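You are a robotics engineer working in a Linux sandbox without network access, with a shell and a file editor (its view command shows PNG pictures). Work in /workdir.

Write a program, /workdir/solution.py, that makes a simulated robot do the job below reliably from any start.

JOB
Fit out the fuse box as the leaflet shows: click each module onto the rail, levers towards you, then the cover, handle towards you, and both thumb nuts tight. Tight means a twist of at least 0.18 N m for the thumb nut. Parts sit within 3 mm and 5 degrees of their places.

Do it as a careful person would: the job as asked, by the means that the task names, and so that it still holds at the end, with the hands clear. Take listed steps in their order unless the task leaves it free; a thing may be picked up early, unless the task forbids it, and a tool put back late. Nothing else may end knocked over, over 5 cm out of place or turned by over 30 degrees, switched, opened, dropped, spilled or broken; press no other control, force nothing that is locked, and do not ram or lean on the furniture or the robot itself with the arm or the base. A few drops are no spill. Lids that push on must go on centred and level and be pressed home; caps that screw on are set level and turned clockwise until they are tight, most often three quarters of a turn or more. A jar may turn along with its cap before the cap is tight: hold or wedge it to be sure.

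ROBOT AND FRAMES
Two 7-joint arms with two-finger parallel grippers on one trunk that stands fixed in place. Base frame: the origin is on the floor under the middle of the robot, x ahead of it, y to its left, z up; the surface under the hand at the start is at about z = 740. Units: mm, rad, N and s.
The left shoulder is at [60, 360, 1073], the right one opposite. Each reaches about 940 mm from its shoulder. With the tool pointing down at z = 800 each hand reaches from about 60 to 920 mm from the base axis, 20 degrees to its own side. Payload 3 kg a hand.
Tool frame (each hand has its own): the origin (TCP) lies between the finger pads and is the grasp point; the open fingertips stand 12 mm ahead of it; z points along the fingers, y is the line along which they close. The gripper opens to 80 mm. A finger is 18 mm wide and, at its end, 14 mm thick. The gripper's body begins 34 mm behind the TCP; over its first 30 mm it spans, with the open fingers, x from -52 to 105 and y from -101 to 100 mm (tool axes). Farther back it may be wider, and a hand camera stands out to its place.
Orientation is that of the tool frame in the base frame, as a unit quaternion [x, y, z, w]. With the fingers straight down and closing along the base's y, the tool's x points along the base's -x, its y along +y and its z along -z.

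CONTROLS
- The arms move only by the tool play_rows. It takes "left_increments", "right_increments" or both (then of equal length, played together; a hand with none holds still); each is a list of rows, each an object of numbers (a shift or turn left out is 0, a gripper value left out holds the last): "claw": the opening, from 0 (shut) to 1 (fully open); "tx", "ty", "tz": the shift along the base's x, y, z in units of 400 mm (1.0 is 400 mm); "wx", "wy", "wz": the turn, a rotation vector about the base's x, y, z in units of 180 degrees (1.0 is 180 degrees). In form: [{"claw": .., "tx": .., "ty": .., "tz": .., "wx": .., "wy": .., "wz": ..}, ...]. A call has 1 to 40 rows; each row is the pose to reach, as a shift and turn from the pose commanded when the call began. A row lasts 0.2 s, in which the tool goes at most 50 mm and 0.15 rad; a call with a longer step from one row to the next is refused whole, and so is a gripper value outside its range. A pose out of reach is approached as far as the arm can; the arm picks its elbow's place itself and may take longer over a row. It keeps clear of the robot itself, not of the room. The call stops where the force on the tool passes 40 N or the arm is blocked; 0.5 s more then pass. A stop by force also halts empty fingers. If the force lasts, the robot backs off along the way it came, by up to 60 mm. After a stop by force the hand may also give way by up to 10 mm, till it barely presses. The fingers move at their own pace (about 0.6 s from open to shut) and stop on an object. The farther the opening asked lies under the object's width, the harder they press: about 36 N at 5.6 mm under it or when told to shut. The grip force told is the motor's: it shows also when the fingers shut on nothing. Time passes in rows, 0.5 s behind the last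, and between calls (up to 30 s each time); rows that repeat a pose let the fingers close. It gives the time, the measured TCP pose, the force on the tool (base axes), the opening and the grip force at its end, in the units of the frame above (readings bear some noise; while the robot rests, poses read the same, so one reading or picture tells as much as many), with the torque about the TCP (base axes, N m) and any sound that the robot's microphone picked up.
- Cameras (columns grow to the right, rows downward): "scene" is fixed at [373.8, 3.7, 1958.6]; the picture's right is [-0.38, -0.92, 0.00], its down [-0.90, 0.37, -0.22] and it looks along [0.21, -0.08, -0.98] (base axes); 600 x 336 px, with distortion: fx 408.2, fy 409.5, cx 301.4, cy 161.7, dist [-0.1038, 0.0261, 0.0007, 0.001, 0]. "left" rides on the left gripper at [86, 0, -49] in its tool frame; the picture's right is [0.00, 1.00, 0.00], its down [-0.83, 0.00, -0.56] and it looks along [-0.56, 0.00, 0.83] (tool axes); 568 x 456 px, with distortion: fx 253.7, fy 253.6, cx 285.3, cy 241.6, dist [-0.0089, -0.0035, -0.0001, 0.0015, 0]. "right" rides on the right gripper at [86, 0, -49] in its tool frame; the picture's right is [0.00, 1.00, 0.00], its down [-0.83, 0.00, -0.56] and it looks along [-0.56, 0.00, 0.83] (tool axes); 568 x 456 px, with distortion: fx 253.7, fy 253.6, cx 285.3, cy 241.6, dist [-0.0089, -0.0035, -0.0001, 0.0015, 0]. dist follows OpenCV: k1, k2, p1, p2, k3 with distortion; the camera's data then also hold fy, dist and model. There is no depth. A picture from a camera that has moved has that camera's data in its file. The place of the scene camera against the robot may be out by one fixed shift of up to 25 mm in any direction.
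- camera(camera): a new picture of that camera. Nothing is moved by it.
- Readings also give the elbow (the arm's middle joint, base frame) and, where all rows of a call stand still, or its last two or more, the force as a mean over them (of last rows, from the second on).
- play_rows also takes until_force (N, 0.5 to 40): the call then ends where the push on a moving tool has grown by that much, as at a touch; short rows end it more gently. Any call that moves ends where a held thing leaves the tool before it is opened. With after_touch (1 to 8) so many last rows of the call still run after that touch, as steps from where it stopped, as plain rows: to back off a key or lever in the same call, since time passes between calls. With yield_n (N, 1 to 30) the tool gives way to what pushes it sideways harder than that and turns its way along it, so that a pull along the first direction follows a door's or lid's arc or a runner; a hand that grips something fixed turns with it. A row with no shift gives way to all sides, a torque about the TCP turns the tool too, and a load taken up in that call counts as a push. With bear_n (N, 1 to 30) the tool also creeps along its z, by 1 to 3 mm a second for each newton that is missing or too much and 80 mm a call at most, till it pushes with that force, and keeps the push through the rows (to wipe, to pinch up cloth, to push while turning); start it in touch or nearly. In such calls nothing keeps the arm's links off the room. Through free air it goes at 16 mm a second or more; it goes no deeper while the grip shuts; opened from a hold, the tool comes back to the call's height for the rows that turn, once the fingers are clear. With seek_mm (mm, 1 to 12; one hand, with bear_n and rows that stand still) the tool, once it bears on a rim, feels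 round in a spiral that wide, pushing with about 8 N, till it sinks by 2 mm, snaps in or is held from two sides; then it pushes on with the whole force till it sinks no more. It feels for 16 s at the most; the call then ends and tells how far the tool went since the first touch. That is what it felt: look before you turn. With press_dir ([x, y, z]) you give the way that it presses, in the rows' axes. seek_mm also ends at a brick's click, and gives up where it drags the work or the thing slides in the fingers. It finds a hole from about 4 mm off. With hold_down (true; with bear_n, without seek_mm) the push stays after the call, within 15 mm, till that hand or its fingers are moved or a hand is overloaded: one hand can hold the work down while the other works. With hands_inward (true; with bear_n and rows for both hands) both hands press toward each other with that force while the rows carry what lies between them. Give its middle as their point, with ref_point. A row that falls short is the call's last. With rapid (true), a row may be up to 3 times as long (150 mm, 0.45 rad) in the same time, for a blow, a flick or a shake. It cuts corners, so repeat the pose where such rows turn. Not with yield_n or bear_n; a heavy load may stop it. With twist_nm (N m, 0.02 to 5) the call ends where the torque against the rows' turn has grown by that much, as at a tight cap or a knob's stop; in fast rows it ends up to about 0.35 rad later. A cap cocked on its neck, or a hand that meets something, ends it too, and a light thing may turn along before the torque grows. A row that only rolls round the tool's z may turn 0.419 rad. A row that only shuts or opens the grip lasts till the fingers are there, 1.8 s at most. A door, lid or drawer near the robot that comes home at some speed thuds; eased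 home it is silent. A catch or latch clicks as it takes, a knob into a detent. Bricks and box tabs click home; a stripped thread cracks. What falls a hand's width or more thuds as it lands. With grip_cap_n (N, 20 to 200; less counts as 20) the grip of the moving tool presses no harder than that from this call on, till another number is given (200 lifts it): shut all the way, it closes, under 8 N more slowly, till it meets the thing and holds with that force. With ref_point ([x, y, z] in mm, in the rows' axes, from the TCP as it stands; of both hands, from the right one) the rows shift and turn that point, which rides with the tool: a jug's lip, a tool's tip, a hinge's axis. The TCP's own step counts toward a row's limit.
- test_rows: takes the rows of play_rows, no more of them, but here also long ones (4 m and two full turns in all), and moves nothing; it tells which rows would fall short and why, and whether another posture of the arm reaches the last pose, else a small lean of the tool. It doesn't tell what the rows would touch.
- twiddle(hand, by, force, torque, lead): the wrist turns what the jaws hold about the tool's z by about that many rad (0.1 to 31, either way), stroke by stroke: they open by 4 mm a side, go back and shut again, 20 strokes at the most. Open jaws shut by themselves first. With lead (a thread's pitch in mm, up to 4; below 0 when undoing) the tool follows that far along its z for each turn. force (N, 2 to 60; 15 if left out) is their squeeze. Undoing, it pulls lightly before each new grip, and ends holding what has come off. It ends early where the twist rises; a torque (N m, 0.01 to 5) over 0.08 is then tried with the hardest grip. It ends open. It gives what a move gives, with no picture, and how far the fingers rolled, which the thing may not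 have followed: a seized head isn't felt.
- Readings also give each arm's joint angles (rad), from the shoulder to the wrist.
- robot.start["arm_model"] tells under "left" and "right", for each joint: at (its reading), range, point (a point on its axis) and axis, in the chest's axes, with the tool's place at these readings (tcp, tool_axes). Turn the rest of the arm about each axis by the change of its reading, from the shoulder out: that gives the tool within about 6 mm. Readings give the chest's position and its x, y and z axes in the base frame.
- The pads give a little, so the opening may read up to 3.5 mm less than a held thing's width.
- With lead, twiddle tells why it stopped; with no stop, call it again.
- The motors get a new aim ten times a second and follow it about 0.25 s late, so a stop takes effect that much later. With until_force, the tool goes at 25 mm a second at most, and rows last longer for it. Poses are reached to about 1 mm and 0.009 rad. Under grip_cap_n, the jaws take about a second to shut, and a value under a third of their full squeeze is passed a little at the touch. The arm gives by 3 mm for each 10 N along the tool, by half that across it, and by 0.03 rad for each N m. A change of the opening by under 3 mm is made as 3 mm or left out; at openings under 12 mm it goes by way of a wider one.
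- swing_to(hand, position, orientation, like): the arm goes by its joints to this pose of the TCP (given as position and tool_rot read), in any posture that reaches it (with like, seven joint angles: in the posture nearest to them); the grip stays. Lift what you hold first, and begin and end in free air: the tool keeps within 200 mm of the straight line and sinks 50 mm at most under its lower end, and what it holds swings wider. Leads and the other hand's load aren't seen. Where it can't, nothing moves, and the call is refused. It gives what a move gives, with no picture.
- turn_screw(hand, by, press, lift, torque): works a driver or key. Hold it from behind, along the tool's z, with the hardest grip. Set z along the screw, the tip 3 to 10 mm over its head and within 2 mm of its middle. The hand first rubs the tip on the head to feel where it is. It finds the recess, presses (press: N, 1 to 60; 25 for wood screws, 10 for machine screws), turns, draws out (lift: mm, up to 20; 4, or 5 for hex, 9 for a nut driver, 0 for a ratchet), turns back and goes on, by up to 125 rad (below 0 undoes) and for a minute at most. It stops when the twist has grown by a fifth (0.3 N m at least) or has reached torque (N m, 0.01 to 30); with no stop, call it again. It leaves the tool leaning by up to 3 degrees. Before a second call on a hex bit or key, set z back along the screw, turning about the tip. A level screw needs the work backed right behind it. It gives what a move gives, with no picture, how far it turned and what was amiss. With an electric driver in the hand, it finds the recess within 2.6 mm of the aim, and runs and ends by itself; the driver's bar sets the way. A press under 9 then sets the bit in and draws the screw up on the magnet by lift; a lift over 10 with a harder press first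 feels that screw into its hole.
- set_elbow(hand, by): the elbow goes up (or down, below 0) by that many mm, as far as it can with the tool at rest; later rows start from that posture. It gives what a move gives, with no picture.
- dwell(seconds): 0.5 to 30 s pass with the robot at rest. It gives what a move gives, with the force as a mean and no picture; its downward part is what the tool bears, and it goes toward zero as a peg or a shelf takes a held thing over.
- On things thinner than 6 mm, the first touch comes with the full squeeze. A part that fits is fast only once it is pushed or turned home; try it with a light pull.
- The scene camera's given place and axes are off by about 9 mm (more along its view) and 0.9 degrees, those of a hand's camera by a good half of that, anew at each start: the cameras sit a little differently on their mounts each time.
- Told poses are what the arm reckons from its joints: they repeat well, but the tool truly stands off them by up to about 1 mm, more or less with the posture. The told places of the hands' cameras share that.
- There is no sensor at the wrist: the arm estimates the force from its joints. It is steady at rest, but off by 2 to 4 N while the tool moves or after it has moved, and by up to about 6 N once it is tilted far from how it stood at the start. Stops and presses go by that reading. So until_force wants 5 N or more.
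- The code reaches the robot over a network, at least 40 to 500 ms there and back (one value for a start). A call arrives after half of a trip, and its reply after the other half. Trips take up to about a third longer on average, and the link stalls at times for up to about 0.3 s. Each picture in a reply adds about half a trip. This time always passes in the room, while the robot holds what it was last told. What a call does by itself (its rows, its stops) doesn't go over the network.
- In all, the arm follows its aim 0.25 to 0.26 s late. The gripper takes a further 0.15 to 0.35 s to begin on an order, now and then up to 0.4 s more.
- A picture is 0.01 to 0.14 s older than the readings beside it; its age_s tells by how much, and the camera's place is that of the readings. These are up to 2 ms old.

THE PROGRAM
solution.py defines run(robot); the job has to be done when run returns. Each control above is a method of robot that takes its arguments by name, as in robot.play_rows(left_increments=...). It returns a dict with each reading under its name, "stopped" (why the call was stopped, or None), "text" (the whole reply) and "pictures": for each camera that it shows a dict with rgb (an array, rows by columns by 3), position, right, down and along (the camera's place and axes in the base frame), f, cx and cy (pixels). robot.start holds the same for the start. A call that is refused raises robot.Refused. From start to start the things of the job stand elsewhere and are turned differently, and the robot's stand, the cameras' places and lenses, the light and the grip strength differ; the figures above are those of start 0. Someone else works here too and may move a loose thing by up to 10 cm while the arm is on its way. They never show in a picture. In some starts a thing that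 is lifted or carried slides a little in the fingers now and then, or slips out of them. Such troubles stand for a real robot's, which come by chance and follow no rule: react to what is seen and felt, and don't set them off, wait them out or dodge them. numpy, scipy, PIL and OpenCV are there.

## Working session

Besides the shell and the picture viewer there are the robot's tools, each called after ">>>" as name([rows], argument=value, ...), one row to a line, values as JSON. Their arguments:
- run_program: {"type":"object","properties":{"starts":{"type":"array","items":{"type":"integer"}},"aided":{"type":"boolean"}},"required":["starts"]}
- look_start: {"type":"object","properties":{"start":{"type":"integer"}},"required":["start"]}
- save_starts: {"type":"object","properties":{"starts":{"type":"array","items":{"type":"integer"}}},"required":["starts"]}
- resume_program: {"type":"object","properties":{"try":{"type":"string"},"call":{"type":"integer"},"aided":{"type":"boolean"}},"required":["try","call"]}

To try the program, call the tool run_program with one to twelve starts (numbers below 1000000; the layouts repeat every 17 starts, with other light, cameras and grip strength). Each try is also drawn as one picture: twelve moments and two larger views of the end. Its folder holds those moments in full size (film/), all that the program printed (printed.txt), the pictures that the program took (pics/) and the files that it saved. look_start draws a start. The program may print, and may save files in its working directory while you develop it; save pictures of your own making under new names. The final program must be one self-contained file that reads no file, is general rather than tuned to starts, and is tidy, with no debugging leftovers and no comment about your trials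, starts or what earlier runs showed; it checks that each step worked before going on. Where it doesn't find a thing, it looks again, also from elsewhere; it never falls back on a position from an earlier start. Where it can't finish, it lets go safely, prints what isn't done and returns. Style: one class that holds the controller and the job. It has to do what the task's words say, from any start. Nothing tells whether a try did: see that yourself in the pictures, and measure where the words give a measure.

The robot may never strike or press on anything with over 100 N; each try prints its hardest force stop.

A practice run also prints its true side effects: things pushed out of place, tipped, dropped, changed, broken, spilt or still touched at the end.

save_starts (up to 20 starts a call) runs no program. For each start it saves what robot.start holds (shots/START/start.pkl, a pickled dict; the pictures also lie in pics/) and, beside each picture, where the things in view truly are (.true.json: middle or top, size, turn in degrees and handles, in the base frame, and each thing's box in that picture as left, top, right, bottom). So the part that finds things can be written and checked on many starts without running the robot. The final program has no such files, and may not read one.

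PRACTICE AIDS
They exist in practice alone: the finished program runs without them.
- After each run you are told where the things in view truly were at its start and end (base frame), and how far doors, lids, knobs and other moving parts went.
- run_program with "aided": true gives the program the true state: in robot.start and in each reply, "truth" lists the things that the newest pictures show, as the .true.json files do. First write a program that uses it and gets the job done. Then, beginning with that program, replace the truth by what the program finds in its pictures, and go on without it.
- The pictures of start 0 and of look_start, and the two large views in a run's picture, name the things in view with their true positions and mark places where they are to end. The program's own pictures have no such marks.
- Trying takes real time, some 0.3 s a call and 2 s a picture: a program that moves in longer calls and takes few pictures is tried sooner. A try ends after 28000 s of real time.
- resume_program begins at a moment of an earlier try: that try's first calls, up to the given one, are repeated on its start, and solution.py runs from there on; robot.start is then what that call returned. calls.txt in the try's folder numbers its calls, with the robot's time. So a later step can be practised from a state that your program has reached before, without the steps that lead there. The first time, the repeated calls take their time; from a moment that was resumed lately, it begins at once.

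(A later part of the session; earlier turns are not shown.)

```bash
cd /workdir; cat src/a_head.py
```

```text
"""Fits out the fuse box: nine modules onto the rail, then the cover, then two thumb nuts.

Units are mm, N and degrees unless a name says otherwise. A pose is a 4 x 4 matrix in the
base frame. Every part is a small model of boxes and cylinders, found and measured in the
hand cameras' pictures; the same models keep the hands clear of what stands about.
"""
import itertools
from types import SimpleNamespace as Record

import cv2
import numpy as np
from numpy.linalg import inv, norm
from scipy.spatial.transform import Rotation

TABLE = 740.0
CRUISE = TABLE + 180  # height of the TCP while a hand travels
AHEAD, LEFT, UP = np.eye(3)
SIDE = {"left": 1, "right": -1}

# Where the hands stand to look over the bench: x, y, z, turn and outward lean.
STATIONS = {
    "right": [(480, -520, 1000, 0, 10), (730, -500, 1000, 0, 5), (720, -200, 1000, 0, 5), (620, -140, 980, -80, 10),
              (480, -160, 1000, 0, 15), (620, -170, 980, 90, 10), (620, -480, 980, 90, 0)],
    "left": [(480, 400, 1000, 0, 10), (740, 380, 1000, 0, 5), (720, 120, 1000, 0, 5), (620, 60, 980, 80, 10),
             (480, 80, 1000, 0, 15), (620, 100, 980, -90, 10), (620, 400, 980, -90, 0)],
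}

# Module: (place along the rail, thickness, middle of its pocket in the holder).
MODULES = {
    "black": (18, 17, (-58, 0)), "purple": (0, 17, (58, -22)), "blue": (-18, 17, (-58, -84)),
    "orange": (-36, 17, (-58, 84)), "yellow": (-54, 17, (58, 22)), "green": (-72, 17, (-58, 42)),
    "blank": (-90, 17, (-58, -42)), "grey": (45, 35, (58, 75)), "red": (81, 35, (58, -75)),
}
# Nut: place of its stud along the case.
NUTS = {"first nut": 140, "second nut": -140}

# Colour: log(R/G) and log(B/G) with their tolerances, and the range of log brightness against the bench's.
PALETTE = {
    "table": (-0.18, 0.11, -0.13, 0.11, -1.1, 1.0), "white": (0.0, 0.11, 0.0, 0.11, -0.8, 2.0),
    "black": (-0.03, 0.11, 0.05, 0.12, -4.0, -0.3), "wood": (0.16, 0.12, -0.29, 0.17, -1.0, 1.0),
    "steel": (0.03, 0.11, -0.02, 0.11, -0.8, 0.2), "grey": (-0.03, 0.10, 0.055, 0.07, -1.0, 0.3),
    "red": (1.15, 0.60, -0.07, 0.30, -2.0, 2.0), "purple": (0.45, 0.30, 0.68, 0.40, -2.0, 2.0),
    "blue": (-0.50, 0.35, 0.58, 0.30, -2.0, 2.0), "orange": (0.57, 0.22, -0.92, 0.55, -2.0, 2.0),
    "yellow": (0.15, 0.20, -1.55, 0.85, -2.0, 2.0), "green": (-0.73, 0.35, -0.58, 0.30, -2.0, 2.0),
    "hole": (0.0, 0.15, 0.0, 0.15, -4.0, -0.6), "sheen": (-0.03, 0.11, 0.05, 0.12, -4.0, 0.3),
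}
COLOURS = list(PALETTE)


# ---------------------------------------------------------------------------- geometry

def pose(x=0.0, y=0.0, z=0.0, yaw=0.0, pitch=0.0, roll=0.0):
    """The pose at (x, y, z), turned about z, then about its own y, then about its own x."""
    return frame(Rotation.from_euler("ZYX", [yaw, pitch, roll], degrees=True).as_matrix(), [x, y, z])


def frame(axes, origin):
    out = np.eye(4)
    out[:3, :3], out[:3, 3] = axes, origin
    return out


def carry(at, points):
    """Points of a thing that stands at this pose, in the frame that the pose is given in."""
    return np.asarray(points, float) @ at[:3, :3].T + at[:3, 3]


def nudged(at, shift, spin=(0, 0, 0)):
    """A pose shifted, and turned about its origin by a rotation vector (rad), in base axes."""
    return frame(Rotation.from_rotvec(spin).as_matrix() @ at[:3, :3], at[:3, 3] + shift)


def offset(at, start):
    """The shift and rotation vector (rad) that lead from one pose to another."""
    spin = Rotation.from_matrix(at[:3, :3] @ start[:3, :3].T).as_rotvec()
    return np.r_[at[:3, 3] - start[:3, 3], spin]


def similar(poses, at):
    """Which of these poses are within 25 mm and about 12 degrees of that one."""
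    return (norm(poses[..., :3, 3] - at[:3, 3], axis=-1) < 25) & ((poses[..., :3, :3] * at[:3, :3]).sum((-1, -2)) > 2.96)


def heading(direction):
    return np.degrees(np.arctan2(direction[1], direction[0]))


def slant(direction):
    """Angle between a unit vector and straight up."""
    return np.degrees(np.arccos(np.clip(direction[2], -1, 1)))


def box(x, y, z, colour, form="box"):
    """A box between these bounds; a single number stands for plus and minus itself.
    It may instead be the cylinder inside them, or a bevel: a cap whose sides slope at 45 degrees."""
    spans = np.sort([s if np.ndim(s) else (-s, s) for s in (x, y, z)]).astype(float)
    return spans[:, 0], spans[:, 1], COLOURS.index(colour), form


def cylinder(x, y, radius, z, colour):
    return box((x - radius, x + radius), (y - radius, y + radius), z, colour, "cylinder")


def shape(parts):
    low, high, colour, form = (np.array(column) for column in zip(*parts))
    bounds = np.array([low.min(0), high.max(0)])
    return Record(low=low, high=high, colour=colour, form=form, bounds=bounds, middle=bounds.mean(0),
                  corners=np.array([c for a, b in zip(low, high) for c in itertools.product(*zip(a, b))]))


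def spaced(length, step, margin):
    count = max(1, round((length - 2 * margin) / step))
    return (margin + (np.arange(count) + 0.5) * (length - 2 * margin) / count) / length


def edge_samples(model, step):
    """Points on a model's edges, and the edges' directions."""
    points, tangents = [], []
    for low, high, form in zip(model.low, model.high, model.form):
        if form == "bevel":
            low, high = low + (high - low)[2], high - (high - low)[2] * (AHEAD + LEFT)
        size = high - low
        ends = [(0, 1) if s > 0.3 else (1,) for s in size]
        if form == "cylinder":
            for angle, top in itertools.product(spaced(np.pi * size[0], min(step, size[0] / 3), 0) * 2 * np.pi, ends[2]):
                points.append(low + size * [0.5 + np.cos(angle) / 2, 0.5 + np.sin(angle) / 2, top])
                tangents.append([-np.sin(angle), np.cos(angle), 0])
            continue
        for axis in np.flatnonzero(size > 4):
            for share in itertools.product(*[spaced(size[a], step, 1) if a == axis else ends[a] for a in range(3)]):
                points.append(low + size * share)
                tangents.append(np.eye(3)[axis])
    return np.array(points), np.array(tangents)


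def skin_samples(model, step):
    """Points on a model's outside in random order, their normals and their colours.
    A normal's length is the point's weight: its area, with rare colours counting for more."""
    points, normals, colours = [], [], []
    for low, high, colour, curved in zip(model.low, model.high, model.colour, model.form == "cylinder"):
        size = high - low
        for axis, end in itertools.product(range(3), (0, 1)):
            shares = list(itertools.product(*[[end] if a == axis else spaced(size[a], step, 0) for a in range(3)]))
            area = size.prod() / size[axis] / len(shares)
            for share in np.array(shares, float):
                normal, outward = np.eye(3)[axis] * (2 * end - 1), np.r_[2 * share[:2] - 1, 0]
                if curved:
                    share[:2] = 0.5 + outward[:2] / max(1.15, 1.15 * norm(outward)) / 2
                    normal = normal if axis == 2 else outward / norm(outward)
                point = low + size * share
                covered = ((point + 0.02 * normal > model.low) & (point + 0.02 * normal < model.high)).all(1).any()
                if area > step ** 2 / 6 and (curved or not covered):
                    points.append(point)
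                    normals.append(normal * area)
                    colours.append(colour)
    normals, colours = np.array(normals), np.array(colours)
    areas = np.bincount(colours, norm(normals, axis=1))
    normals /= np.sqrt(areas[colours] * areas.sum())[:, None]
    order = np.random.default_rng(0).permutation(len(points))
    return np.array(points)[order], normals[order], colours[order]


def slabs(low, high, origin, scales):
    """Where rays (given by their components' reciprocals) enter and leave boxes, for each axis."""
    a, b = (np.ascontiguousarray((bound - origin).T, np.float32)[..., None] * scales[:, None] for bound in (low, high))
    return np.minimum(a, b), np.maximum(a, b)


def cast(model, origin, rays):
    """The rays that meet a model: their numbers, and each hit's distance in ray lengths, colour and face."""
    scales = np.ascontiguousarray(1 / np.where(rays == 0, 1e-9, rays).T, np.float32)
    enter, leave = slabs(*model.bounds[:, None], origin, scales)
    near = np.flatnonzero(np.maximum(enter.max(0), 0) < leave.min(0))
    if not len(near):
        return near, near, near, near
    enter, leave = slabs(model.low, model.high, origin, scales.take(near, 1))
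    flat = rays[near, :2]
    for i in np.flatnonzero(model.form == "cylinder"):
        radius = (model.high[i, 0] - model.low[i, 0]) / 2
        away = origin[:2] - model.low[i, :2] - radius
        a, b = (flat ** 2).sum(1) + 1e-9, flat @ away
        square = b * b - a * (away @ away - radius ** 2)
        root = np.sqrt(np.maximum(square, 0))
        enter[:2, i], leave[:2, i] = np.where(square > 0, (-b - root) / a, np.inf), (root - b) / a
    for i in np.flatnonzero(model.form == "bevel"):
        slopes = np.array([AHEAD, -AHEAD, LEFT, -LEFT]) + UP
        rates = slopes @ rays[near].T + 1e-9
        crossings = (np.r_[model.high[i, 0], -model.low[i, 0], model.high[i, 1], -model.low[i, 1]]
                     + model.low[i, 2] - slopes @ origin)[:, None] / rates
        enter[2, i] = np.maximum(enter[2, i], np.where(rates < 0, crossings, -np.inf).max(0))
        leave[2, i] = np.minimum(leave[2, i], np.where(rates > 0, crossings, np.inf).min(0))
    hits = enter.max(0)
    hits[(hits > leave.min(0)) | (hits < 0)] = np.inf
    part, each = hits.argmin(0), np.arange(len(near))
    return near, hits[part, each], model.colour[part], enter[:, part, each].argmax(0)


def gap(model, at, other, other_at):
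    """A lower bound on the distance between two models, taken as boxes; below 0 they overlap."""
    there = inv(at) @ other_at
    own, theirs = np.eye(3), there[:3, :3].T
    crossed = np.cross(own[:, None], theirs[None]).reshape(-1, 3)
    crossed = crossed[norm(crossed, axis=1) > 0.1]
    axes = np.vstack([own, theirs, crossed / norm(crossed, axis=1)[:, None]]).T
    middles = (model.low + model.high) / 2 @ axes, carry(there, (other.low + other.high) / 2) @ axes
    radii = (model.high - model.low) / 2 @ np.abs(axes), (other.high - other.low) / 2 @ np.abs(theirs @ axes)
    return (np.abs(middles[0][:, None] - middles[1]) - radii[0][:, None] - radii[1]).max(2).min()


# ------------------------------------------------------------------------------ models

def part_model(parts, step, anchor, anchor_colour, rests):
    """A model that can be looked for. The anchor is a point inside a patch of telling colour;
    rests are the ways in which the thing can lie."""
    model = shape(parts)
    model.edges, model.skin = edge_samples(model, step / 3), skin_samples(model, step)
    model.anchor, model.anchor_colour, model.rests = np.array(anchor, float), COLOURS.index(anchor_colour), rests
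    return model


def module_model(name):
    """Origin under the middle, x along the length with the lever towards -x, z up."""
    half, colour = MODULES[name][1] / 2, "white" if name == "blank" else name
    parts = [box(40, half, (6, 46), "white"), box(22.5, half, (46, 66), colour), box(22.5, half, (66, 68), colour, "bevel")]
    for s in (1, -1):
        parts += [box((18 * s, 40 * s), half, (4, 9), "white"), box((20 * s, 39.9 * s), half - 3, (0, 9), "white")]
    if name != "blank":
        parts += [box((-15, -7.3), half - 1.8, (68, 75), colour), box((3, 18.5), half - 2, (68, 68.05), "white")]
    rests = [pose(), pose(roll=90), pose(roll=-90), pose(pitch=90), pose(pitch=-90), pose(roll=180)]
    anchor = ((0, 0, 34), "white") if name in ("blank", "black", "grey") else ((-8, 0, 60), colour)
    return part_model(parts, 9, *anchor, rests)


def case_model():
    """Origin under the middle of the board, x away from the front, y along the rail."""
    parts = [box(92, 180, (0, 13), "wood"), box(72, 160, (13, 17.5), "white"), box(17.3, 111, (17.5, 25), "steel")]
    for s in (1, -1):
        parts += [box((69.3 * s, 72 * s), 160, (13, 65.5), "white"), box(72, (157.3 * s, 160 * s), (13, 65.5), "white"),
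                  cylinder(0, 140 * s, 8, (17.5, 65.5), "white"), cylinder(0, 140 * s, 2.5, (65.5, 79), "steel"),
                  box((54, 66), (10 * s, 110 * s), (17.5, 35), "blue" if s > 0 else "green"),
                  box((56, 64), (13 * s, 107 * s), (35, 40), "wood")]
    for name, (y, thickness, _) in MODULES.items():
        half, colour = thickness / 2 - 2, "white" if name == "blank" else name
        parts += [box(9.7, (y - half, y + half), (25, 25.05), colour),
                  box((42.5, 51), (y - half, y + half), (17.5, 17.55), colour)]
    return part_model(parts, 16, (0, 81, 25), "red", [pose()])


def cover_model():
    """Origin under the middle, axes as those of the case when it is on."""
    parts = [box((-58.5, -44.5), 40, (9, 29.5), "sheen")]
    for s in (1, -1):
        parts += [box((23.3 * s, 76.5 * s), 164.5, (6, 9), "white"), box(23.3, (100 * s, 164.5 * s), (6, 9), "white"),
                  box((73.5 * s, 76.5 * s), 164.5, (0, 6), "white"), box(76.5, (161.5 * s, 164.5 * s), (0, 6), "white"),
                  cylinder(0, 140 * s, 4, (9, 9.05), "hole")]
    return part_model(parts, 14, (50, 0, 8), "white", [pose()])


def holder_model():
    parts = [box(108, 103, (0, 6), "black")]
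    for _, thickness, (x, y) in MODULES.values():
        half = thickness / 2 + 1
        for s in (1, -1):
            parts += [box((x - 44, x + 44), (y + half * s, y + (half + 3) * s), (6, 24), "black"),
                      box((x + 41 * s, x + 44 * s), (y - half, y + half), (6, 24), "black")]
    return part_model(parts, 18, (0, 0, 3), "black", [pose()])


def hand_model(opening, margin=0.0, berth=0.0):
    """Fingers (grown by margin), body, camera and wrist (grown by berth), in the tool frame."""
    parts = [box(30, 103, (-126, -34), "white"), box((30, 108), 28, (-80, -34), "black"),
             box((-52, -30), 25, (-95, -52), "white"), box(55, 55, (-165, -126), "white"), box(70, 70, (-280, -165), "white")]
    parts = [(low - berth, high + berth, *rest) for low, high, *rest in parts]
    for s in (1, -1):
        pad = opening / 2
        parts += [box(9 + margin, ((pad - margin) * s, (pad + 15 + margin) * s), (-7, 12 + margin), "black"),
                  box(10.5 + margin, ((pad + 2 - margin) * s, (pad + 21 + margin) * s), (-17, -7), "white"),
                  box(10.5 + margin, ((pad + 2 - margin) * s, (pad + 27 + margin) * s), (-34, -17), "white")]
    return shape(parts)


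def nut_model():
    parts = [cylinder(0, 0, 12.8, (0, 17), "black"), cylinder(0, 0, 3.2, (-0.05, 17.05), "hole")]
    return part_model(parts, 5, (0, 0, 9), "black", [pose(), pose(roll=90)])


def leaflet_model():
    """A wedge, in the axes of its sloping face, with the origin in the middle of its front edge."""
    parts = [box((0, depth), 210, (0, height), "white") for depth, height in ((25, 306), (80, 235), (140, 160))]
    model = part_model(parts, 30, (2, 0, 14), "white", [pose(pitch=30)])
    model.edges = edge_samples(shape([box((0, 0.1), 210, (0, 306), "white")]), 10)
    return model


MODELS = {**{name: module_model(name) for name in MODULES}, **{name: nut_model() for name in NUTS},
          "case": case_model(), "cover": cover_model(), "holder": holder_model(), "leaflet": leaflet_model()}
BENCH = shape([box(2000, 2000, (-500, 0), "table")])

# Where each part belongs, against the case, and the turns after which it is the same as before.
HOMES = {**{name: pose(0, y, 19) for name, (y, _, _) in MODULES.items()}, "cover": pose(0, 0, 59.5),
         **{name: pose(0, y, 68.5) for name, y in NUTS.items()}}
ALIKE = {**{name: [pose()] for name in HOMES}, "blank": [pose(), pose(yaw=180)],
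         **{name: [pose(yaw=yaw) @ over for yaw in range(0, 360, 30) for over in (pose(), pose(z=17, roll=180))] for name in NUTS}}


def misfit(name, at, other_at):
    """How far the corners of a thing stand apart at two poses."""
    corners = MODELS[name].corners
    return norm(carry(at, corners) - carry(other_at, corners), axis=1).max()


# ------------------------------------------------------------------- grasps and postures

def pinches(name):
    """Ways to pinch a part: the point between the pads' middles, the closing line, the fingers' direction,
    the width, the play of the open fingers, a toll for awkwardness, and whether it can be fitted from there."""
    for degrees in (0, *range(12, 180, 13), *range(-12, -180, -13), 180):
        s, c = np.sin(np.radians(degrees)), np.cos(np.radians(degrees))
        pad = 9 * (abs(s) + abs(c))  # half the extent of a pad turned like this
        if name in MODULES:
            thickness = MODULES[name][1]
            for aside in (0, 3, -3, 5, -5):
                yield (0, aside, 49 + pad), AHEAD, (0, s, -c), 45, 13, abs(aside) / 50, abs(degrees) < 15 and abs(aside) < 4
            if 90 < abs(degrees) < 135:  # over the shoulder from behind, just under the side face
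                yield (0, -np.sign(s) * (thickness / 2 - 3), 46 + (12 + 3 * abs(c)) / abs(s)), AHEAD, (0, s, -c), 45, 13, 1.5, False
            for x, z in ((10, 58), (-10, 58), (28, 33), (-28, 33), (0, 28)):
                yield (x, 0, z), LEFT, (s, 0, -c), thickness, 9, 0.8, False
            for end, aside in itertools.product((1, -1), (0, 5, -5)):
                yield (end * (24.5 + pad), aside, 23), UP, (c, s, 0), 46, 13, 1.2, False
        elif name == "cover":
            for y in (0, 20, -20):
                yield (-51.5, y, 12 + pad), AHEAD, (0, s, -c), 14, 9, abs(y) / 20, abs(degrees) < 30
        else:
            for turn in (pose(yaw=yaw)[:3, :3] for yaw in range(0, 360, 30)):
                way = turn @ (s, 0, -c)
                yield 8.5 * UP - (3.2 + 7 * abs(s * c) / 0.5) * way, turn @ LEFT, way, 25, 15, 0, degrees % 180 == 0


def grasps_of(name):
    """Those pinches that the open hand can make without touching the part, with its camera on either side."""
    grasps = []
    for point, closing, way, width, play, toll, final in pinches(name):
        for sign in (1, -1) if name not in NUTS else (1,):
            grip = frame(np.c_[np.cross(sign * closing, way), sign * closing, way], point - 3 * np.array(way))
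            hand = hand_model(width + play, berth=2)
            if all(gap(hand, grip @ pose(z=-back), MODELS[name], np.eye(4)) > 1.5 for back in (0, 15, 30)):
                grasps.append(Record(grip=grip, width=width, opening=width + play, toll=toll, final=final))
    return grasps


def unit(vectors):
    return vectors / (norm(vectors, axis=-1, keepdims=True) + 1e-9)


def dot(a, b):
    return (a * b).sum(-1, keepdims=True)


def posture(hand, tools):
    """An arm, elbow up, at these tool poses: the wrist's distance from the shoulder, the bend of the wrist
    (below 0 it is bent backwards) and the last joint's angle from the middle of its range."""
    along = tools[..., :3, 2]
    flange = tools[..., :3, 3] - 207 * along - [60, 360 * SIDE[hand], 1073]
    forearm = unit(flange)
    outward = unit(forearm - dot(forearm, along) * along)
    for _ in range(3):
        wrist = flange - 88 * outward
        stretch = norm(wrist, axis=-1, keepdims=True)
        dip = np.arccos(np.clip((stretch ** 2 + 393 ** 2 - 327 ** 2) / (2 * 393 * stretch), -1, 1)) + 0.21
        forearm = np.cos(dip) * unit(wrist) + np.sin(dip) * unit(wrist[..., 2:] * wrist / stretch ** 2 - UP)
        across = unit(forearm - dot(forearm, along) * along)
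        outward = np.where(dot(across, outward) < -0.5, -across, across)
    twist = np.arctan2(dot(tools[..., :3, 0], np.cross(along, outward)), -dot(tools[..., :3, 0], outward))
    return (stretch[..., 0], np.degrees(np.arctan2(dot(forearm, outward), dot(forearm, along)))[..., 0],
            (SIDE[hand] * np.degrees(twist[..., 0]) + 45 + 180) % 360 - 180)


def lean_of(tools):
    return np.degrees(np.arccos(np.clip(-tools[..., 2, 2], -1, 1)))


def effort(hand, tools):
    """How awkward these tool poses are for an arm; endless where it can't take them."""
    stretch, bend, roll = posture(hand, tools)
    lean = lean_of(tools)
    excesses = [lean / 50, (stretch - 660) / 32, (stretch - 700) / 6, (400 - stretch) / 80, (np.abs(roll) - 120) / 30,
                (15 - bend) / 15, (bend - 125) / 25]
    cost = (np.maximum(excesses, 0) ** 2).sum(0)
    return np.where((lean < 83) & (stretch < 717) & (stretch > 300) & (np.abs(roll) < 160) & (bend > -10), cost, np.inf)


def stance(at):
    """A tool pose as x, y, z, its turn about the vertical and then its lean (rad) about its own x and y."""
    axis = np.cross(-UP, at[:3, 2])
    lean = unit(axis) * np.radians(lean_of(at))
    plumb = Rotation.from_rotvec(-lean).as_matrix() @ at[:3, :3]
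    return np.r_[at[:3, 3], np.radians(heading(-plumb[:, 0])), (lean @ plumb)[:2]]


def tool_poses(stances):
    """The reverse of stance, for many at once."""
    turns = (Rotation.from_rotvec(stances[:, 3:4] * UP) * Rotation.from_rotvec(np.pi * LEFT)
             * Rotation.from_rotvec(np.c_[stances[:, 4:], np.zeros(len(stances))]))
    return np.array([frame(axes, each[:3]) for axes, each in zip(turns.as_matrix(), stances)])


def course(hand, stops, step, turn_step):
    """Tool poses that lead straight from stop to stop, turning the way round that the wrist can go."""
    poses = []
    for start, end in itertools.pairwise(map(stance, stops)):
        short = end - start
        short[3] = (short[3] + np.pi) % (2 * np.pi) - np.pi
        long = short - np.eye(6)[3] * np.copysign(2 * np.pi, short[3])
        shares = np.linspace(0, 1, 25)[:, None]
        jumps = [np.abs(np.diff(posture(hand, tool_poses(start + shares * way))[2])).max() for way in (short, long)]
        change = long if jumps[0] > 270 > jumps[1] and abs(short[3]) > 0.2 else short
        count = int(np.ceil(max(norm(change[:3]) / step, (abs(change[3]) + norm(change[4:])) / turn_step, 0.01)))
        poses += list(tool_poses(start + np.arange(1, count + 1)[:, None] / count * change))
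    return poses


def raised(at, height=CRUISE):
    return nudged(at, max(height - at[2, 3], 0) * UP)


def flight(start, end):
    """The stops of a hand that travels: up, across and down. A hand that leans far goes across upright."""
    plumb = [raised(tool_poses(np.r_[at[:3, 3] - 207 * (at[:3, 2] + UP), stance(at)[3], 0, 0][None])[0])
             for at in (start, end) if lean_of(at) > 35]
    return [raised(start), *plumb, raised(end), end]


def cheapest_chain(cost, is_home, direct):
    """The cheapest way to get a part from place 0 to a home, given the cost of each hold (columns) at each
    place (rows): as the (place, hold) pairs where it is taken and left. With direct it may go in one leg."""
    ahead = np.where(is_home, 0, np.inf)
    for _ in range(3):
        held = (cost + ahead[:, None]).min(0)
        ahead = np.where(is_home, 0, (cost + held).min(1) + 2.5)
        ahead[0] = np.inf
    chain, place = [], 0
    while not is_home[place] and len(chain) < 10:
        legs = cost + np.where(is_home & (not direct and not chain), np.inf, ahead)[:, None]
        hold = (cost[place] + legs.min(0)).argmin()
        chain += [(place, hold), (legs[:, hold].argmin(), hold)]
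        if np.isinf(cost[chain[-2]] + legs[chain[-1]]):
            return None
        place = chain[-1][0]
    return chain


class Setback(Exception):
    """A step didn't work out as it should have."""
```

```bash
cd /workdir; cat src/b_vision.py
```

```text
# ---------------------------------------------------------------------------- pictures

def project(lens, points):
    """Pixels (column, row) of points given in the camera's frame."""
    depth = np.maximum(points[..., 2], 1.0)
    x, y = points[..., 0] / depth, points[..., 1] / depth
    k1, k2, p1, p2 = (float(k) for k in lens["dist"][:4])
    square = np.minimum(x * x + y * y, 4)
    gain = 1 + (k1 + k2 * square) * square
    return np.stack([lens["f"] * (x * gain + 2 * p1 * x * y + p2 * (square + 2 * x * x)) + lens["cx"],
                     lens["fy"] * (y * gain + 2 * p2 * x * y + p1 * (square + 2 * y * y)) + lens["cy"]], -1)


def coarse_rays(lens):
    """The rays, in the camera's frame, of every second pixel of every second row."""
    pixels = np.mgrid[:len(lens["rgb"]):2, :len(lens["rgb"][0]):2][::-1].reshape(2, -1).T.astype(float)
    matrix = np.array([[lens["f"], 0, lens["cx"]], [0, lens["fy"], lens["cy"]], [0, 0, 1]])
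    flat = cv2.undistortPoints(pixels[:, None].copy(), matrix, np.array(lens["dist"], float))[:, 0]
    return np.c_[flat, np.ones(len(flat))]


def coarse_index(view, points):
    """Which of those coarse pixels show these points of the camera's frame, and whether any does."""
    rows, columns = view.image[::2, ::2].shape[:2]
    u, v = np.moveaxis(np.rint(project(view.lens, points) / 2).astype(int), -1, 0)
    inside = (u >= 0) & (u < columns) & (v >= 0) & (v < rows) & (points[..., 2] > 20)
    return (v * columns + u) * inside, inside


def likeness(view, bench_colour):
    """How well each coarse pixel goes with each colour of the palette, from 0 to 1."""
    balance = 115 * np.array([0.82, 1, 0.87]) / bench_colour
    red, green, blue = np.log((view.image[::2, ::2].reshape(-1, 3) * balance + 8) / 123).T
    light = np.maximum(np.maximum(red, green), blue)
    out = []
    for a, a_span, b, b_span, darkest, brightest in PALETTE.values():
        hue = ((red - green - a) / a_span) ** 2 + ((blue - green - b) / b_span) ** 2
        hue = hue / (1 + 6 * np.maximum(-0.7 - light, 0) * (brightest < 0))  # the darkest pixels have no sure hue
        out.append(1 / (1 + hue ** 2) / (1 + np.exp(6 * np.maximum(darkest - light, light - brightest))))
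    return np.array(out, np.float32)


def edge_maps(image):
    """For eight directions: how plain an edge across that direction lies within two pixels, from 0 to 1."""
    gain = np.sqrt(30 / (cv2.blur(image.mean(2), (7, 7)) + 15))
    dx, dy = (cv2.Sobel(image, cv2.CV_32F, *order) / 4 for order in ((1, 0), (0, 1)))
    slopes = np.array([norm(dx * np.cos(way) + dy * np.sin(way), axis=2) * gain for way in np.arange(8) * np.pi / 8])
    plain = np.clip(slopes / 10 - 0.3, 0, 1) * (slopes > 0.9 * slopes.max(0))
    return np.array([cv2.GaussianBlur(cv2.dilate(each, np.ones((3, 3))), (0, 0), 0.8) for each in plain.astype(np.float32)])


def support(matches):
    """The share of a model's plainly visible edges that the pictures bear out."""
    hits = sum(np.sum(m.bold * (m.miss < m.allowed)) for m in matches)
    return hits / (sum(np.sum(m.bold) for m in matches) + 4)


def lowest(name, at):
    return carry(at, MODELS[name].corners)[:, 2].min() if name != "leaflet" else at[2, 3]


def middle(name, at):
    return carry(at, MODELS[name].middle)


def levelled(at):
    """The pose with the axis that is nearest to upright made quite upright."""
    axis = at[:3, np.abs(at[2, :3]).argmax()]
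    spin = np.cross(axis * np.sign(axis[2]), UP)
    return nudged(at, 0, spin * np.arcsin(norm(spin)) / (norm(spin) + 1e-12))


class FuseBoxJob:
    def __init__(self, robot):
        self.robot = robot
        self.readings = robot.start
        self.random = np.random.default_rng(0)
        self.where = {}  # thing: its pose
        self.mount = {}  # hand: its camera's pose against the TCP and the camera's told axes
        self.bench_colour = {}  # hand: the bench as its camera shows it
        self.bench = None  # outline of the bench top
        self.hand = None  # the hand at work; the other one waits aside
        self.load = None  # what that hand holds, and how
        self.fitted = {}  # part that is in its place: its pose against the case
        self.shunned = []  # hands and tool poses that didn't work out
        self.grasps = {}  # part: the ways to hold it
        self.unsure = False  # whether a setback may have shifted things since the last survey

    # ------------------------------------------------------------------------- seeing

    def view_of(self, hand, picture, readings):
        axes = Rotation.from_matrix(np.c_[picture["right"], picture["down"], picture["along"]]).as_matrix()
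        tool = frame(Rotation.from_quat(readings[hand + "_tool_rot"]).as_matrix(), readings[hand + "_position"])
        self.mount.setdefault(hand, frame(np.eye(3), (picture["position"] - tool[:3, 3]) @ axes))
        image = cv2.GaussianBlur(np.asarray(picture["rgb"], np.float32), (0, 0), 0.6)
        return Record(hand=hand, lens=picture, image=image, tool=tool, told=frame(axes, tool[:3, 3]), wobble=np.eye(4),
                      fingers=hand_model(readings[hand + "_grip_width"], 1.5), rays=None, colours=None)

    def eye(self, view):
        """The pose of the camera that took a view."""
        return view.told @ self.mount[view.hand] @ view.wobble

    def trace(self, view, rays):
        """What rays from a view's camera meet: distance in ray lengths, colour (-1: the hand) and face."""
        eye = self.eye(view)
        reach = (TABLE - 2 - eye[2, 3]) / np.minimum(rays @ eye[2, :3], -1e-3)
        colour, face = np.zeros(len(rays), int), np.zeros(len(rays), int)
        for name, at in list(self.where.items()) + [(None, view.tool)]:
            local = inv(at) @ eye
            which, far, tint, side = cast(MODELS[name] if name else view.fingers, local[:3, 3], rays @ local[:3, :3].T)
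            nearer = far < reach[which]
            which = which[nearer]
            reach[which], colour[which], face[which] = far[nearer], tint[nearer] if name else -1, side[nearer]
        return reach, colour, face

    def on_bench(self, points, margin=0.0):
        """Whether points lie over the bench top, at least this far from its edge."""
        along = np.roll(self.bench, -1, 0) - self.bench
        inward = along[:, ::-1] * [-1, 1] / norm(along, axis=1)[:, None]
        return (np.asarray(points)[..., :2] @ inward.T - (self.bench * inward).sum(1) > margin).all(-1)

    def learn_bench(self, views):
        """Takes the bench's colour in each camera, and its outline, from the first views."""
        cells = np.mgrid[150:1300:10, -1100:1100:10, TABLE:TABLE + 1][..., 0].transpose(1, 2, 0)
        ahead = (np.abs(cells[..., 0] - 600) < 250) & (np.abs(cells[..., 1]) < 500)
        shown = [coarse_index(view, carry(inv(self.eye(view)), cells)) for view in views]
        for hand in SIDE:
            pixels = np.vstack([view.image[::2, ::2].reshape(-1, 3)[index[inside & ahead]]
                                for view, (index, inside) in zip(views, shown) if view.hand == hand])
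            tint = np.log(pixels + 8) @ [-1, 2, -1]
            self.bench_colour[hand] = np.median(pixels[(tint > np.percentile(tint, 60)) & (tint < np.percentile(tint, 90))], 0)
        votes = sum((likeness(view, self.bench_colour[view.hand])[0][index] - 0.4) * inside
                    for view, (index, inside) in zip(views, shown))
        top = cv2.morphologyEx((votes > 0.2).astype(np.uint8), cv2.MORPH_OPEN, np.ones((5, 5), np.uint8))
        hull = cv2.convexHull(cells[top > 0][:, :2].astype(np.float32))
        self.bench = cv2.approxPolyDP(hull, 8, True)[:, 0].astype(float)

    def match_edges(self, view, name, span):
        """Pairs a thing's visible edges with the nearest edges of the picture, up to span pixels off."""
        points, tangents = MODELS[name].edges
        local = inv(self.eye(view)) @ self.where[name]
        seen = carry(local, points)
        pixels = project(view.lens, seen)
        along = project(view.lens, carry(local, points + tangents)) - pixels
        scale = seen[:, 2] / view.lens["f"]
        keep = np.flatnonzero((scale > 0.1) & (norm(along, axis=1) * scale > 0.25) & (pixels > 6).all(1)
                              & (pixels < np.array(view.image.shape[1::-1]) - 7).all(1))
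        if len(keep) < 5:
            return None
        along = along / (norm(along, axis=1)[:, None] + 1e-9)
        across = along[:, ::-1] * [-1, 1]
        beside = np.c_[across * scale[:, None], np.zeros(len(seen))][keep]
        rays = seen[keep] + np.array([-2.2, -0.4, 0.4, 2.2])[:, None, None] * beside
        reach, colour, face = (a.reshape(4, -1) for a in self.trace(view, rays.reshape(-1, 3)))
        surface = colour * 3 + face
        clean = ((np.abs(reach[1:3].min(0) - 1) * norm(seen[keep], axis=1) < 2.5) & (colour >= 0).all(0)
                 & (surface[0] == surface[1]) & (surface[1] != surface[2]) & (surface[2] == surface[3]))
        keep, bold = keep[clean], (colour[1] != colour[2])[clean]
        if not len(keep):
            return None
        pixels, along, across = pixels[keep], along[keep], across[keep]
        steps = np.arange(-span - 1.25, span + 1.3, 0.25)
        line = pixels[:, None] + steps[:, None] * across[:, None]
        profile = sum(cv2.remap(view.image, (line + k * along[:, None]).astype(np.float32), None, cv2.INTER_LINEAR,
                                borderMode=cv2.BORDER_REPLICATE) for k in (-1, 0, 1)) / 3
        slope = norm(profile[:, 8:] - profile[:, :-8], axis=2) * np.sqrt(30 / (profile.mean((1, 2)) + 15))[:, None]
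        before, at, after, steps = slope[:, :-2], slope[:, 1:-1], slope[:, 2:], steps[5:-5]
        merit = ((at >= before) & (at > after) & (at > 4)) * np.minimum(at, 25) * np.exp(-(steps / span) ** 2)
        best = np.arange(len(keep)), merit.argmax(1)
        bend = np.minimum(before[best] - 2 * at[best] + after[best], -1e-6)
        miss = steps[best[1]] + np.clip((before[best] - after[best]) / bend / 8, -0.25, 0.25)
        weight = (merit[best] > 0) * np.minimum(at[best], 20) / 20
        return Record(view=view, name=name, points=points[keep], target=pixels + miss[:, None] * across, across=across,
                      weight=weight, bold=bold, miss=np.where(weight > 0, np.abs(miss), np.inf), allowed=0.8 + 0.3 / scale[keep])

    def adjust(self, matches, priors, scale):
        """Least squares on edge matches, in which misses of well over scale pixels count for little.

        priors maps what is free to (expected pose, axes, six deviations along and about them): a thing
        by its name, a camera's mount by its hand, and the arm's own error in one view by that view's id."""
        slots = {key: slice(6 * i, 6 * i + 6) for i, key in enumerate(priors)}
        views = {id(m.view): m.view for m in matches}
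        for _ in range(4):
            normal, gradient = np.zeros((6 * len(slots),) * 2), np.zeros(6 * len(slots))
            for m in matches:
                eye, at = self.eye(m.view), self.where[m.name]
                seen = carry(inv(eye) @ at, m.points)
                error = ((project(m.view.lens, seen) - m.target) * m.across).sum(1)
                pull = np.c_[m.across, -(m.across * seen[:, :2]).sum(1) / seen[:, 2]] * (m.view.lens["f"] / seen[:, 2:])
                push = pull @ eye[:3, :3].T
                by_camera = -np.c_[pull, np.cross(seen, pull)]
                by_thing = np.c_[push, np.cross(m.points @ at[:3, :3].T, push)]
                blocks = [(slots[key], rows) for key, rows in
                          ((m.name, by_thing), (m.view.hand, by_camera), (id(m.view), by_camera)) if key in slots]
                weight = m.weight ** 2 / (1 + (error / scale) ** 2)
                for a, rows in blocks:
                    gradient[a] += rows.T @ (weight * error)
                    for b, columns in blocks:
                        normal[a, b] += (rows.T * weight) @ columns
            current = {**self.where, **self.mount, **{key: view.wobble for key, view in views.items()}}
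            for key, (expected, axes, deviations) in priors.items():
                root = np.kron(np.eye(2), axes.T) / np.array(deviations)[:, None]
                normal[slots[key], slots[key]] += root.T @ root
                gradient[slots[key]] += root.T @ root @ offset(current.get(key, expected), expected)
            step = -np.linalg.solve(normal, gradient)
            for key, slot in slots.items():
                moved = nudged(current.get(key, np.eye(4)), step[slot][:3], step[slot][3:])
                if key in views:
                    views[key].wobble = moved
                elif key in SIDE:
                    self.mount[key] = moved
                elif key in MODELS:
                    self.where[key] = moved

    def fit(self, views, priors, spans=(4, 3, 2)):
        """Fits whatever priors name to the edges in these views; returns the last matches."""
        for span in spans:
            matches = [m for view in views for name in priors if name in MODELS
                       for m in [self.match_edges(view, name, span)] if m]
            self.adjust(matches, priors, span / 4)
        return matches

    def loosely(self, name):
        """The prior of a thing that may lie in any way."""
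        return self.where[name], np.eye(3), [5, 5, 5, 0.15, 0.15, 0.15]

    def resting(self, name, slack=0.1):
        """The prior of a thing that may have shifted, but lies as level and as high as it did."""
        return self.where[name], np.eye(3), [5, 5, slack, slack / 50, slack / 50, 0.15]

    def evidence(self, view):
        """What each colour would explain of a view beyond the things known, and how far off those are."""
        if view.rays is None:
            view.rays, view.colours = coarse_rays(view.lens), likeness(view, self.bench_colour[view.hand])
        eye = self.eye(view)
        reach, colour, _ = self.trace(view, view.rays)
        beyond = (colour == 0) & ~self.on_bench(carry(eye, view.rays * reach[:, None]), 8)
        known = np.where(beyond, view.colours.max(0), view.colours[colour, np.arange(len(colour))])
        return Record(view=view, gain=2 * (view.colours - np.maximum(known, 0.5)), reach=reach.astype(np.float32))

    def appeal(self, name, poses, evidence, count):
        """How much of a thing's skin, at each of these poses, the pictures' colours speak for."""
        points, normals, colours = (a[:count] for a in MODELS[name].skin)
        total, shown = np.zeros(len(poses)), np.full(len(poses), 0.5)
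        points, normals = points.astype(np.float32), normals.astype(np.float32)
        for each in evidence:
            local = (inv(self.eye(each.view)) @ poses).astype(np.float32)
            some = np.flatnonzero(coarse_index(each.view, local[:, :3, :3] @ MODELS[name].middle + local[:, :3, 3])[1]
                                  | (name not in MODULES))
            axes, origin = local[some, :3, :3], local[some, :3, 3]
            seen = points @ axes.transpose(0, 2, 1) + origin[:, None]
            facing = -(np.einsum("nij,ni->nj", axes, origin) @ normals.T + (normals * points).sum(1))
            index, inside = coarse_index(each.view, seen)
            distance = norm(axes @ MODELS[name].middle + origin, axis=1)
            trust = np.minimum(1, (300 / distance) ** 2)
            weight = np.maximum(facing, 0) * inside * (trust / distance)[:, None]
            total[some] += (weight * (seen[..., 2] < each.reach[index] + 4) * each.gain[colours, index]).sum(1)
            shown[some] += inside.mean(1) * trust
        return total / shown / (norm(normals, axis=1).sum() / 4)

    def polish(self, name, at, evidence, spread, axes=np.eye(3)):
        """Climbs from a pose to where the colours fit best, by random trials that narrow down."""
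        centred = frame(np.eye(3), MODELS[name].middle)
        for narrowing in 0.82 ** np.arange(9):
            steps = self.random.normal(size=(90, 6)) * spread * narrowing @ np.kron(np.eye(2), axes.T)
            poses = np.repeat((at @ centred)[None], len(steps), 0)
            poses[:, :3, :3] = Rotation.from_rotvec(steps[:, 3:]).as_matrix() @ at[:3, :3]
            poses[:, :3, 3] += steps[:, :3]
            best = steps[np.argsort(-self.appeal(name, poses @ inv(centred), evidence, 400))[:8]].mean(0)
            at = nudged(at @ centred, best[:3], best[3:]) @ inv(centred)
        return at

    def proposals(self, name, evidence, near, levels, rests):
        """Rough poses of a thing, the likeliest first, each unlike the ones before it."""
        model = MODELS[name]
        cells = np.mgrid[200:1200:7, -1000:1000:7].reshape(2, -1).T
        cells = cells[self.on_bench(cells) & (True if near is None else norm(cells - near[:2], axis=1) < 220)]
        turns = np.array([pose(yaw=yaw) for yaw in range(0, 360, 15)])
        starts, gains = [], []
        for rest, level in itertools.product(rests, levels):
            height = TABLE + level - lowest(name, rest) + carry(rest, model.anchor)[2]
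            spots = np.c_[cells, np.full(len(cells), height)]
            total, shown = 0, 0.5
            for each in evidence:
                seen = carry(inv(self.eye(each.view)), spots)
                index, inside = coarse_index(each.view, seen)
                inside &= seen[:, 2] < each.reach[index] + 15
                total, shown = total + inside * np.maximum(each.gain[model.anchor_colour, index], -0.5), shown + inside
            gain = total / shown
            for i in np.argsort(-gain)[:900]:
                starts.append(frame(rest[:3, :3], spots[i] - carry(rest, model.anchor)))
                gains.append(gain[i])
        likely = np.flatnonzero(np.array(gains) > 0.5 * max(gains, default=0))
        if not len(likely):
            return
        starts = np.array(starts)[self.random.permutation(likely)[:900]]
        anchors = starts[:, :3, :3] @ model.anchor + starts[:, :3, 3]
        poses = np.repeat(starts[:, None], len(turns), 1)
        poses[..., :3, :3] = turns[:, :3, :3] @ poses[..., :3, :3]
        poses[..., :3, 3] = anchors[:, None] - poses[..., :3, :3] @ model.anchor
        poses = poses.reshape(-1, 4, 4)
        for count, kept in ((40, 1500), (400, 400)):
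            poses = poses[np.argsort(-self.appeal(name, poses, evidence, count))[:kept]]
        taken = []
        while len(poses):
            yield poses[0]
            taken.append(middle(name, poses[0]))
            places = poses[:, :3] @ np.r_[model.middle, 1]
            turned = poses[:, :3, 2 if name in MODULES else 0] @ poses[0, :3, 2 if name in MODULES else 0] < 0.8
            turned |= np.abs(poses[:, :3, 0] @ poses[0, :3, 0]) < 0.8
            crowded = (norm(places[:, None] - taken, axis=2) < 45).sum(1) >= 4
            poses = poses[(turned | (norm(places - taken[-1], axis=1) > 20)) & ~crowded]

    def settle(self, name, views):
        """Fits a thing freely; if it then lies nearly flat, fits it as lying quite flat. Returns the support."""
        if name in ("leaflet", "holder", "case"):
            spans = (20, 20, 12, 6, 3, 2) if name == "leaflet" else (6, 4, 3, 2)
            return support(self.fit(views, {name: self.resting(name)}, spans))
        matches = self.fit(views, {name: self.loosely(name)}, (4, 3, 2, 2))
        flat = levelled(self.where[name])
        if norm(offset(flat, self.where[name])[3:]) < (1.0 if name in NUTS else 0.045):
            height = lowest(name, flat) - TABLE
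            self.where[name] = nudged(flat, -height * UP * (abs(height) < 3))
            matches = self.fit(views, {name: self.resting(name, 0.1 if abs(height) < 3 else 0.3)}, (2, 2))
        return support(matches)

    def judge(self, name, evidence):
        """Settles a thing as it is noted, a module also with its lever the other way; keeps the better."""
        edges = self.settle(name, [each.view for each in evidence])
        ways = [self.where[name]] + ([self.where[name] @ pose(yaw=180)] if name in MODULES and name != "blank" else [])
        colours = self.appeal(name, np.array(ways), evidence, 2000)
        if colours.argmax():
            self.where[name] = ways[1]
            edges = self.settle(name, [each.view for each in evidence])
        return Record(at=self.where.pop(name), edges=edges, colours=colours.max())

    def hints(self, name):
        """Poses of a thing that follow from other things: modules in their pockets, and the holder round them."""
        if name in MODULES and "holder" in self.where:
            return [self.where["holder"] @ pose(*MODULES[name][2], 6)]
        standing = [other for other in MODULES if other in self.where and slant(self.where[other][:3, 2]) < 5
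                    and abs(self.where[other][2, 3] - TABLE - 6) < 3]
        guesses = [levelled(self.where[other]) @ inv(pose(*MODULES[other][2])) for other in standing[:3] if name == "holder"]
        return [nudged(at, (TABLE - at[2, 3]) * UP) for at in guesses]

    def candidates(self, name, evidence, near, levels, hints):
        """Yields judged poses of a thing: first the hints, then what the colours suggest."""
        model = MODELS[name]
        tilt = 0.1 if name in MODULES else 0.0
        spread = [7, 7, 30 * tilt, tilt, tilt, 0.12] if name != "leaflet" else [10, 40, 0, 0, 0, 0.05]
        groups = [] if not levels else [model.rests[:1], model.rests[1:]] if name in NUTS else [model.rests]
        proposed = (at for rests in groups for at in itertools.islice(self.proposals(name, evidence, near, levels, rests), 8))
        for count, rough in enumerate(itertools.chain(hints, proposed)):
            corners = carry(rough, model.corners)
            close = sorted(evidence, key=lambda each: norm(self.eye(each.view)[:3, 3] - corners.mean(0)))
            close = [each for each in close if coarse_index(each.view, carry(inv(self.eye(each.view)), corners))[1].mean() > 0.3][:6]
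            self.where[name] = rough if count < len(hints) else self.polish(name, rough, close, spread)
            yield self.judge(name, close)

    def search(self, name, views, hints=(), near=None, levels=(0,)):
        """Looks for a thing in these views: at the hinted poses, then resting at these heights over the bench,
        anywhere or near a point. Notes its pose and returns whether it is there."""
        self.where.pop(name, None)
        hints = [*hints, *self.hints(name)]
        least_edges, least_colours = (0.2 if name == "holder" else 0.55), (0.18 if name in NUTS else -0.1)
        best, merit = None, least_edges + 0.15
        for count, each in enumerate(self.candidates(name, [self.evidence(view) for view in views], near, levels, hints)):
            if DEBUG > 1: f = each; print("      cand", name, round(f.edges, 2), round(f.colours, 2), f.at[:3, 3], f.at[2, :3], round(heading(f.at[:3, 0])))
            score = each.edges + each.colours / 2 + 0.05 * (count < len(hints))
            if each.edges > least_edges and each.colours > least_colours and score > merit:
                best, merit = each, score
            if best and best.edges > 0.7 and merit > 0.9 and count != len(hints):
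                break
        if best:
            if DEBUG: print("    found", name, round(best.edges, 2), round(best.colours, 2), best.at[:3, 3].round(1), best.at[2, :3].round(2), round(heading(best.at[:3, 0])), "of", count + 1)
            self.where[name] = best.at
        return bool(best)

    def calibrate(self, views):
        """Finds the case in each view by itself, then the camera mounts with which all views agree."""
        evidence = [self.evidence(view) for view in views]
        rough = next(self.proposals("case", evidence, None, (0,), MODELS["case"].rests), None)
        if rough is None:
            return False
        rough = self.polish("case", rough, evidence, [8, 8, 0, 0, 0, 0.1])
        matches = []
        for each in evidence:
            if coarse_index(each.view, carry(inv(self.eye(each.view)) @ rough, MODELS["case"].corners))[1].mean() > 0.4:
                self.where["case"] = self.polish("case", rough, [each], [6, 6, 5, 0, 0, 0.02])
                own = self.fit([each.view], {"case": (self.where["case"], np.eye(3), [5, 5, 5, 0.01, 0.01, 0.05])}, (6, 4, 3, 2))
                if DEBUG: print("   cal", each.view.hand, round(support(own), 2), self.where["case"][:3, 3])
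                matches += own if support(own) > 0.6 else []
        self.where["case"] = rough
        priors = {"case": self.resting("case"), **self.mount_priors()}
        for scale in (30, 3, 1):
            self.adjust(matches, priors, scale)
        matches = self.fit(views, priors, (3, 2))
        if all(support([m for m in matches if m.view.hand == hand]) > 0.55 for hand in SIDE):
            return True
        del self.where["case"]
        return False

    def mount_priors(self):
        return {hand: (at, np.eye(3), [10, 10, 10, 0.02, 0.02, 0.02]) for hand, at in self.mount.items()}

    def refine_mounts(self, views):
        """Fits the mounts once more, together with all that is known and each view's small error of the arm."""
        priors = {name: self.resting(name, 0.05 if abs(lowest(name, at) - TABLE) < 0.5 else 1.0)
                  for name, at in self.where.items() if name in (*MODULES, "case", "cover")}
        priors.update({id(view): (np.eye(4), np.eye(3), [0.08] * 3 + [0.0002] * 3) for view in views})
        self.fit(views, {**priors, **self.mount_priors()}, (3, 2, 2))
```

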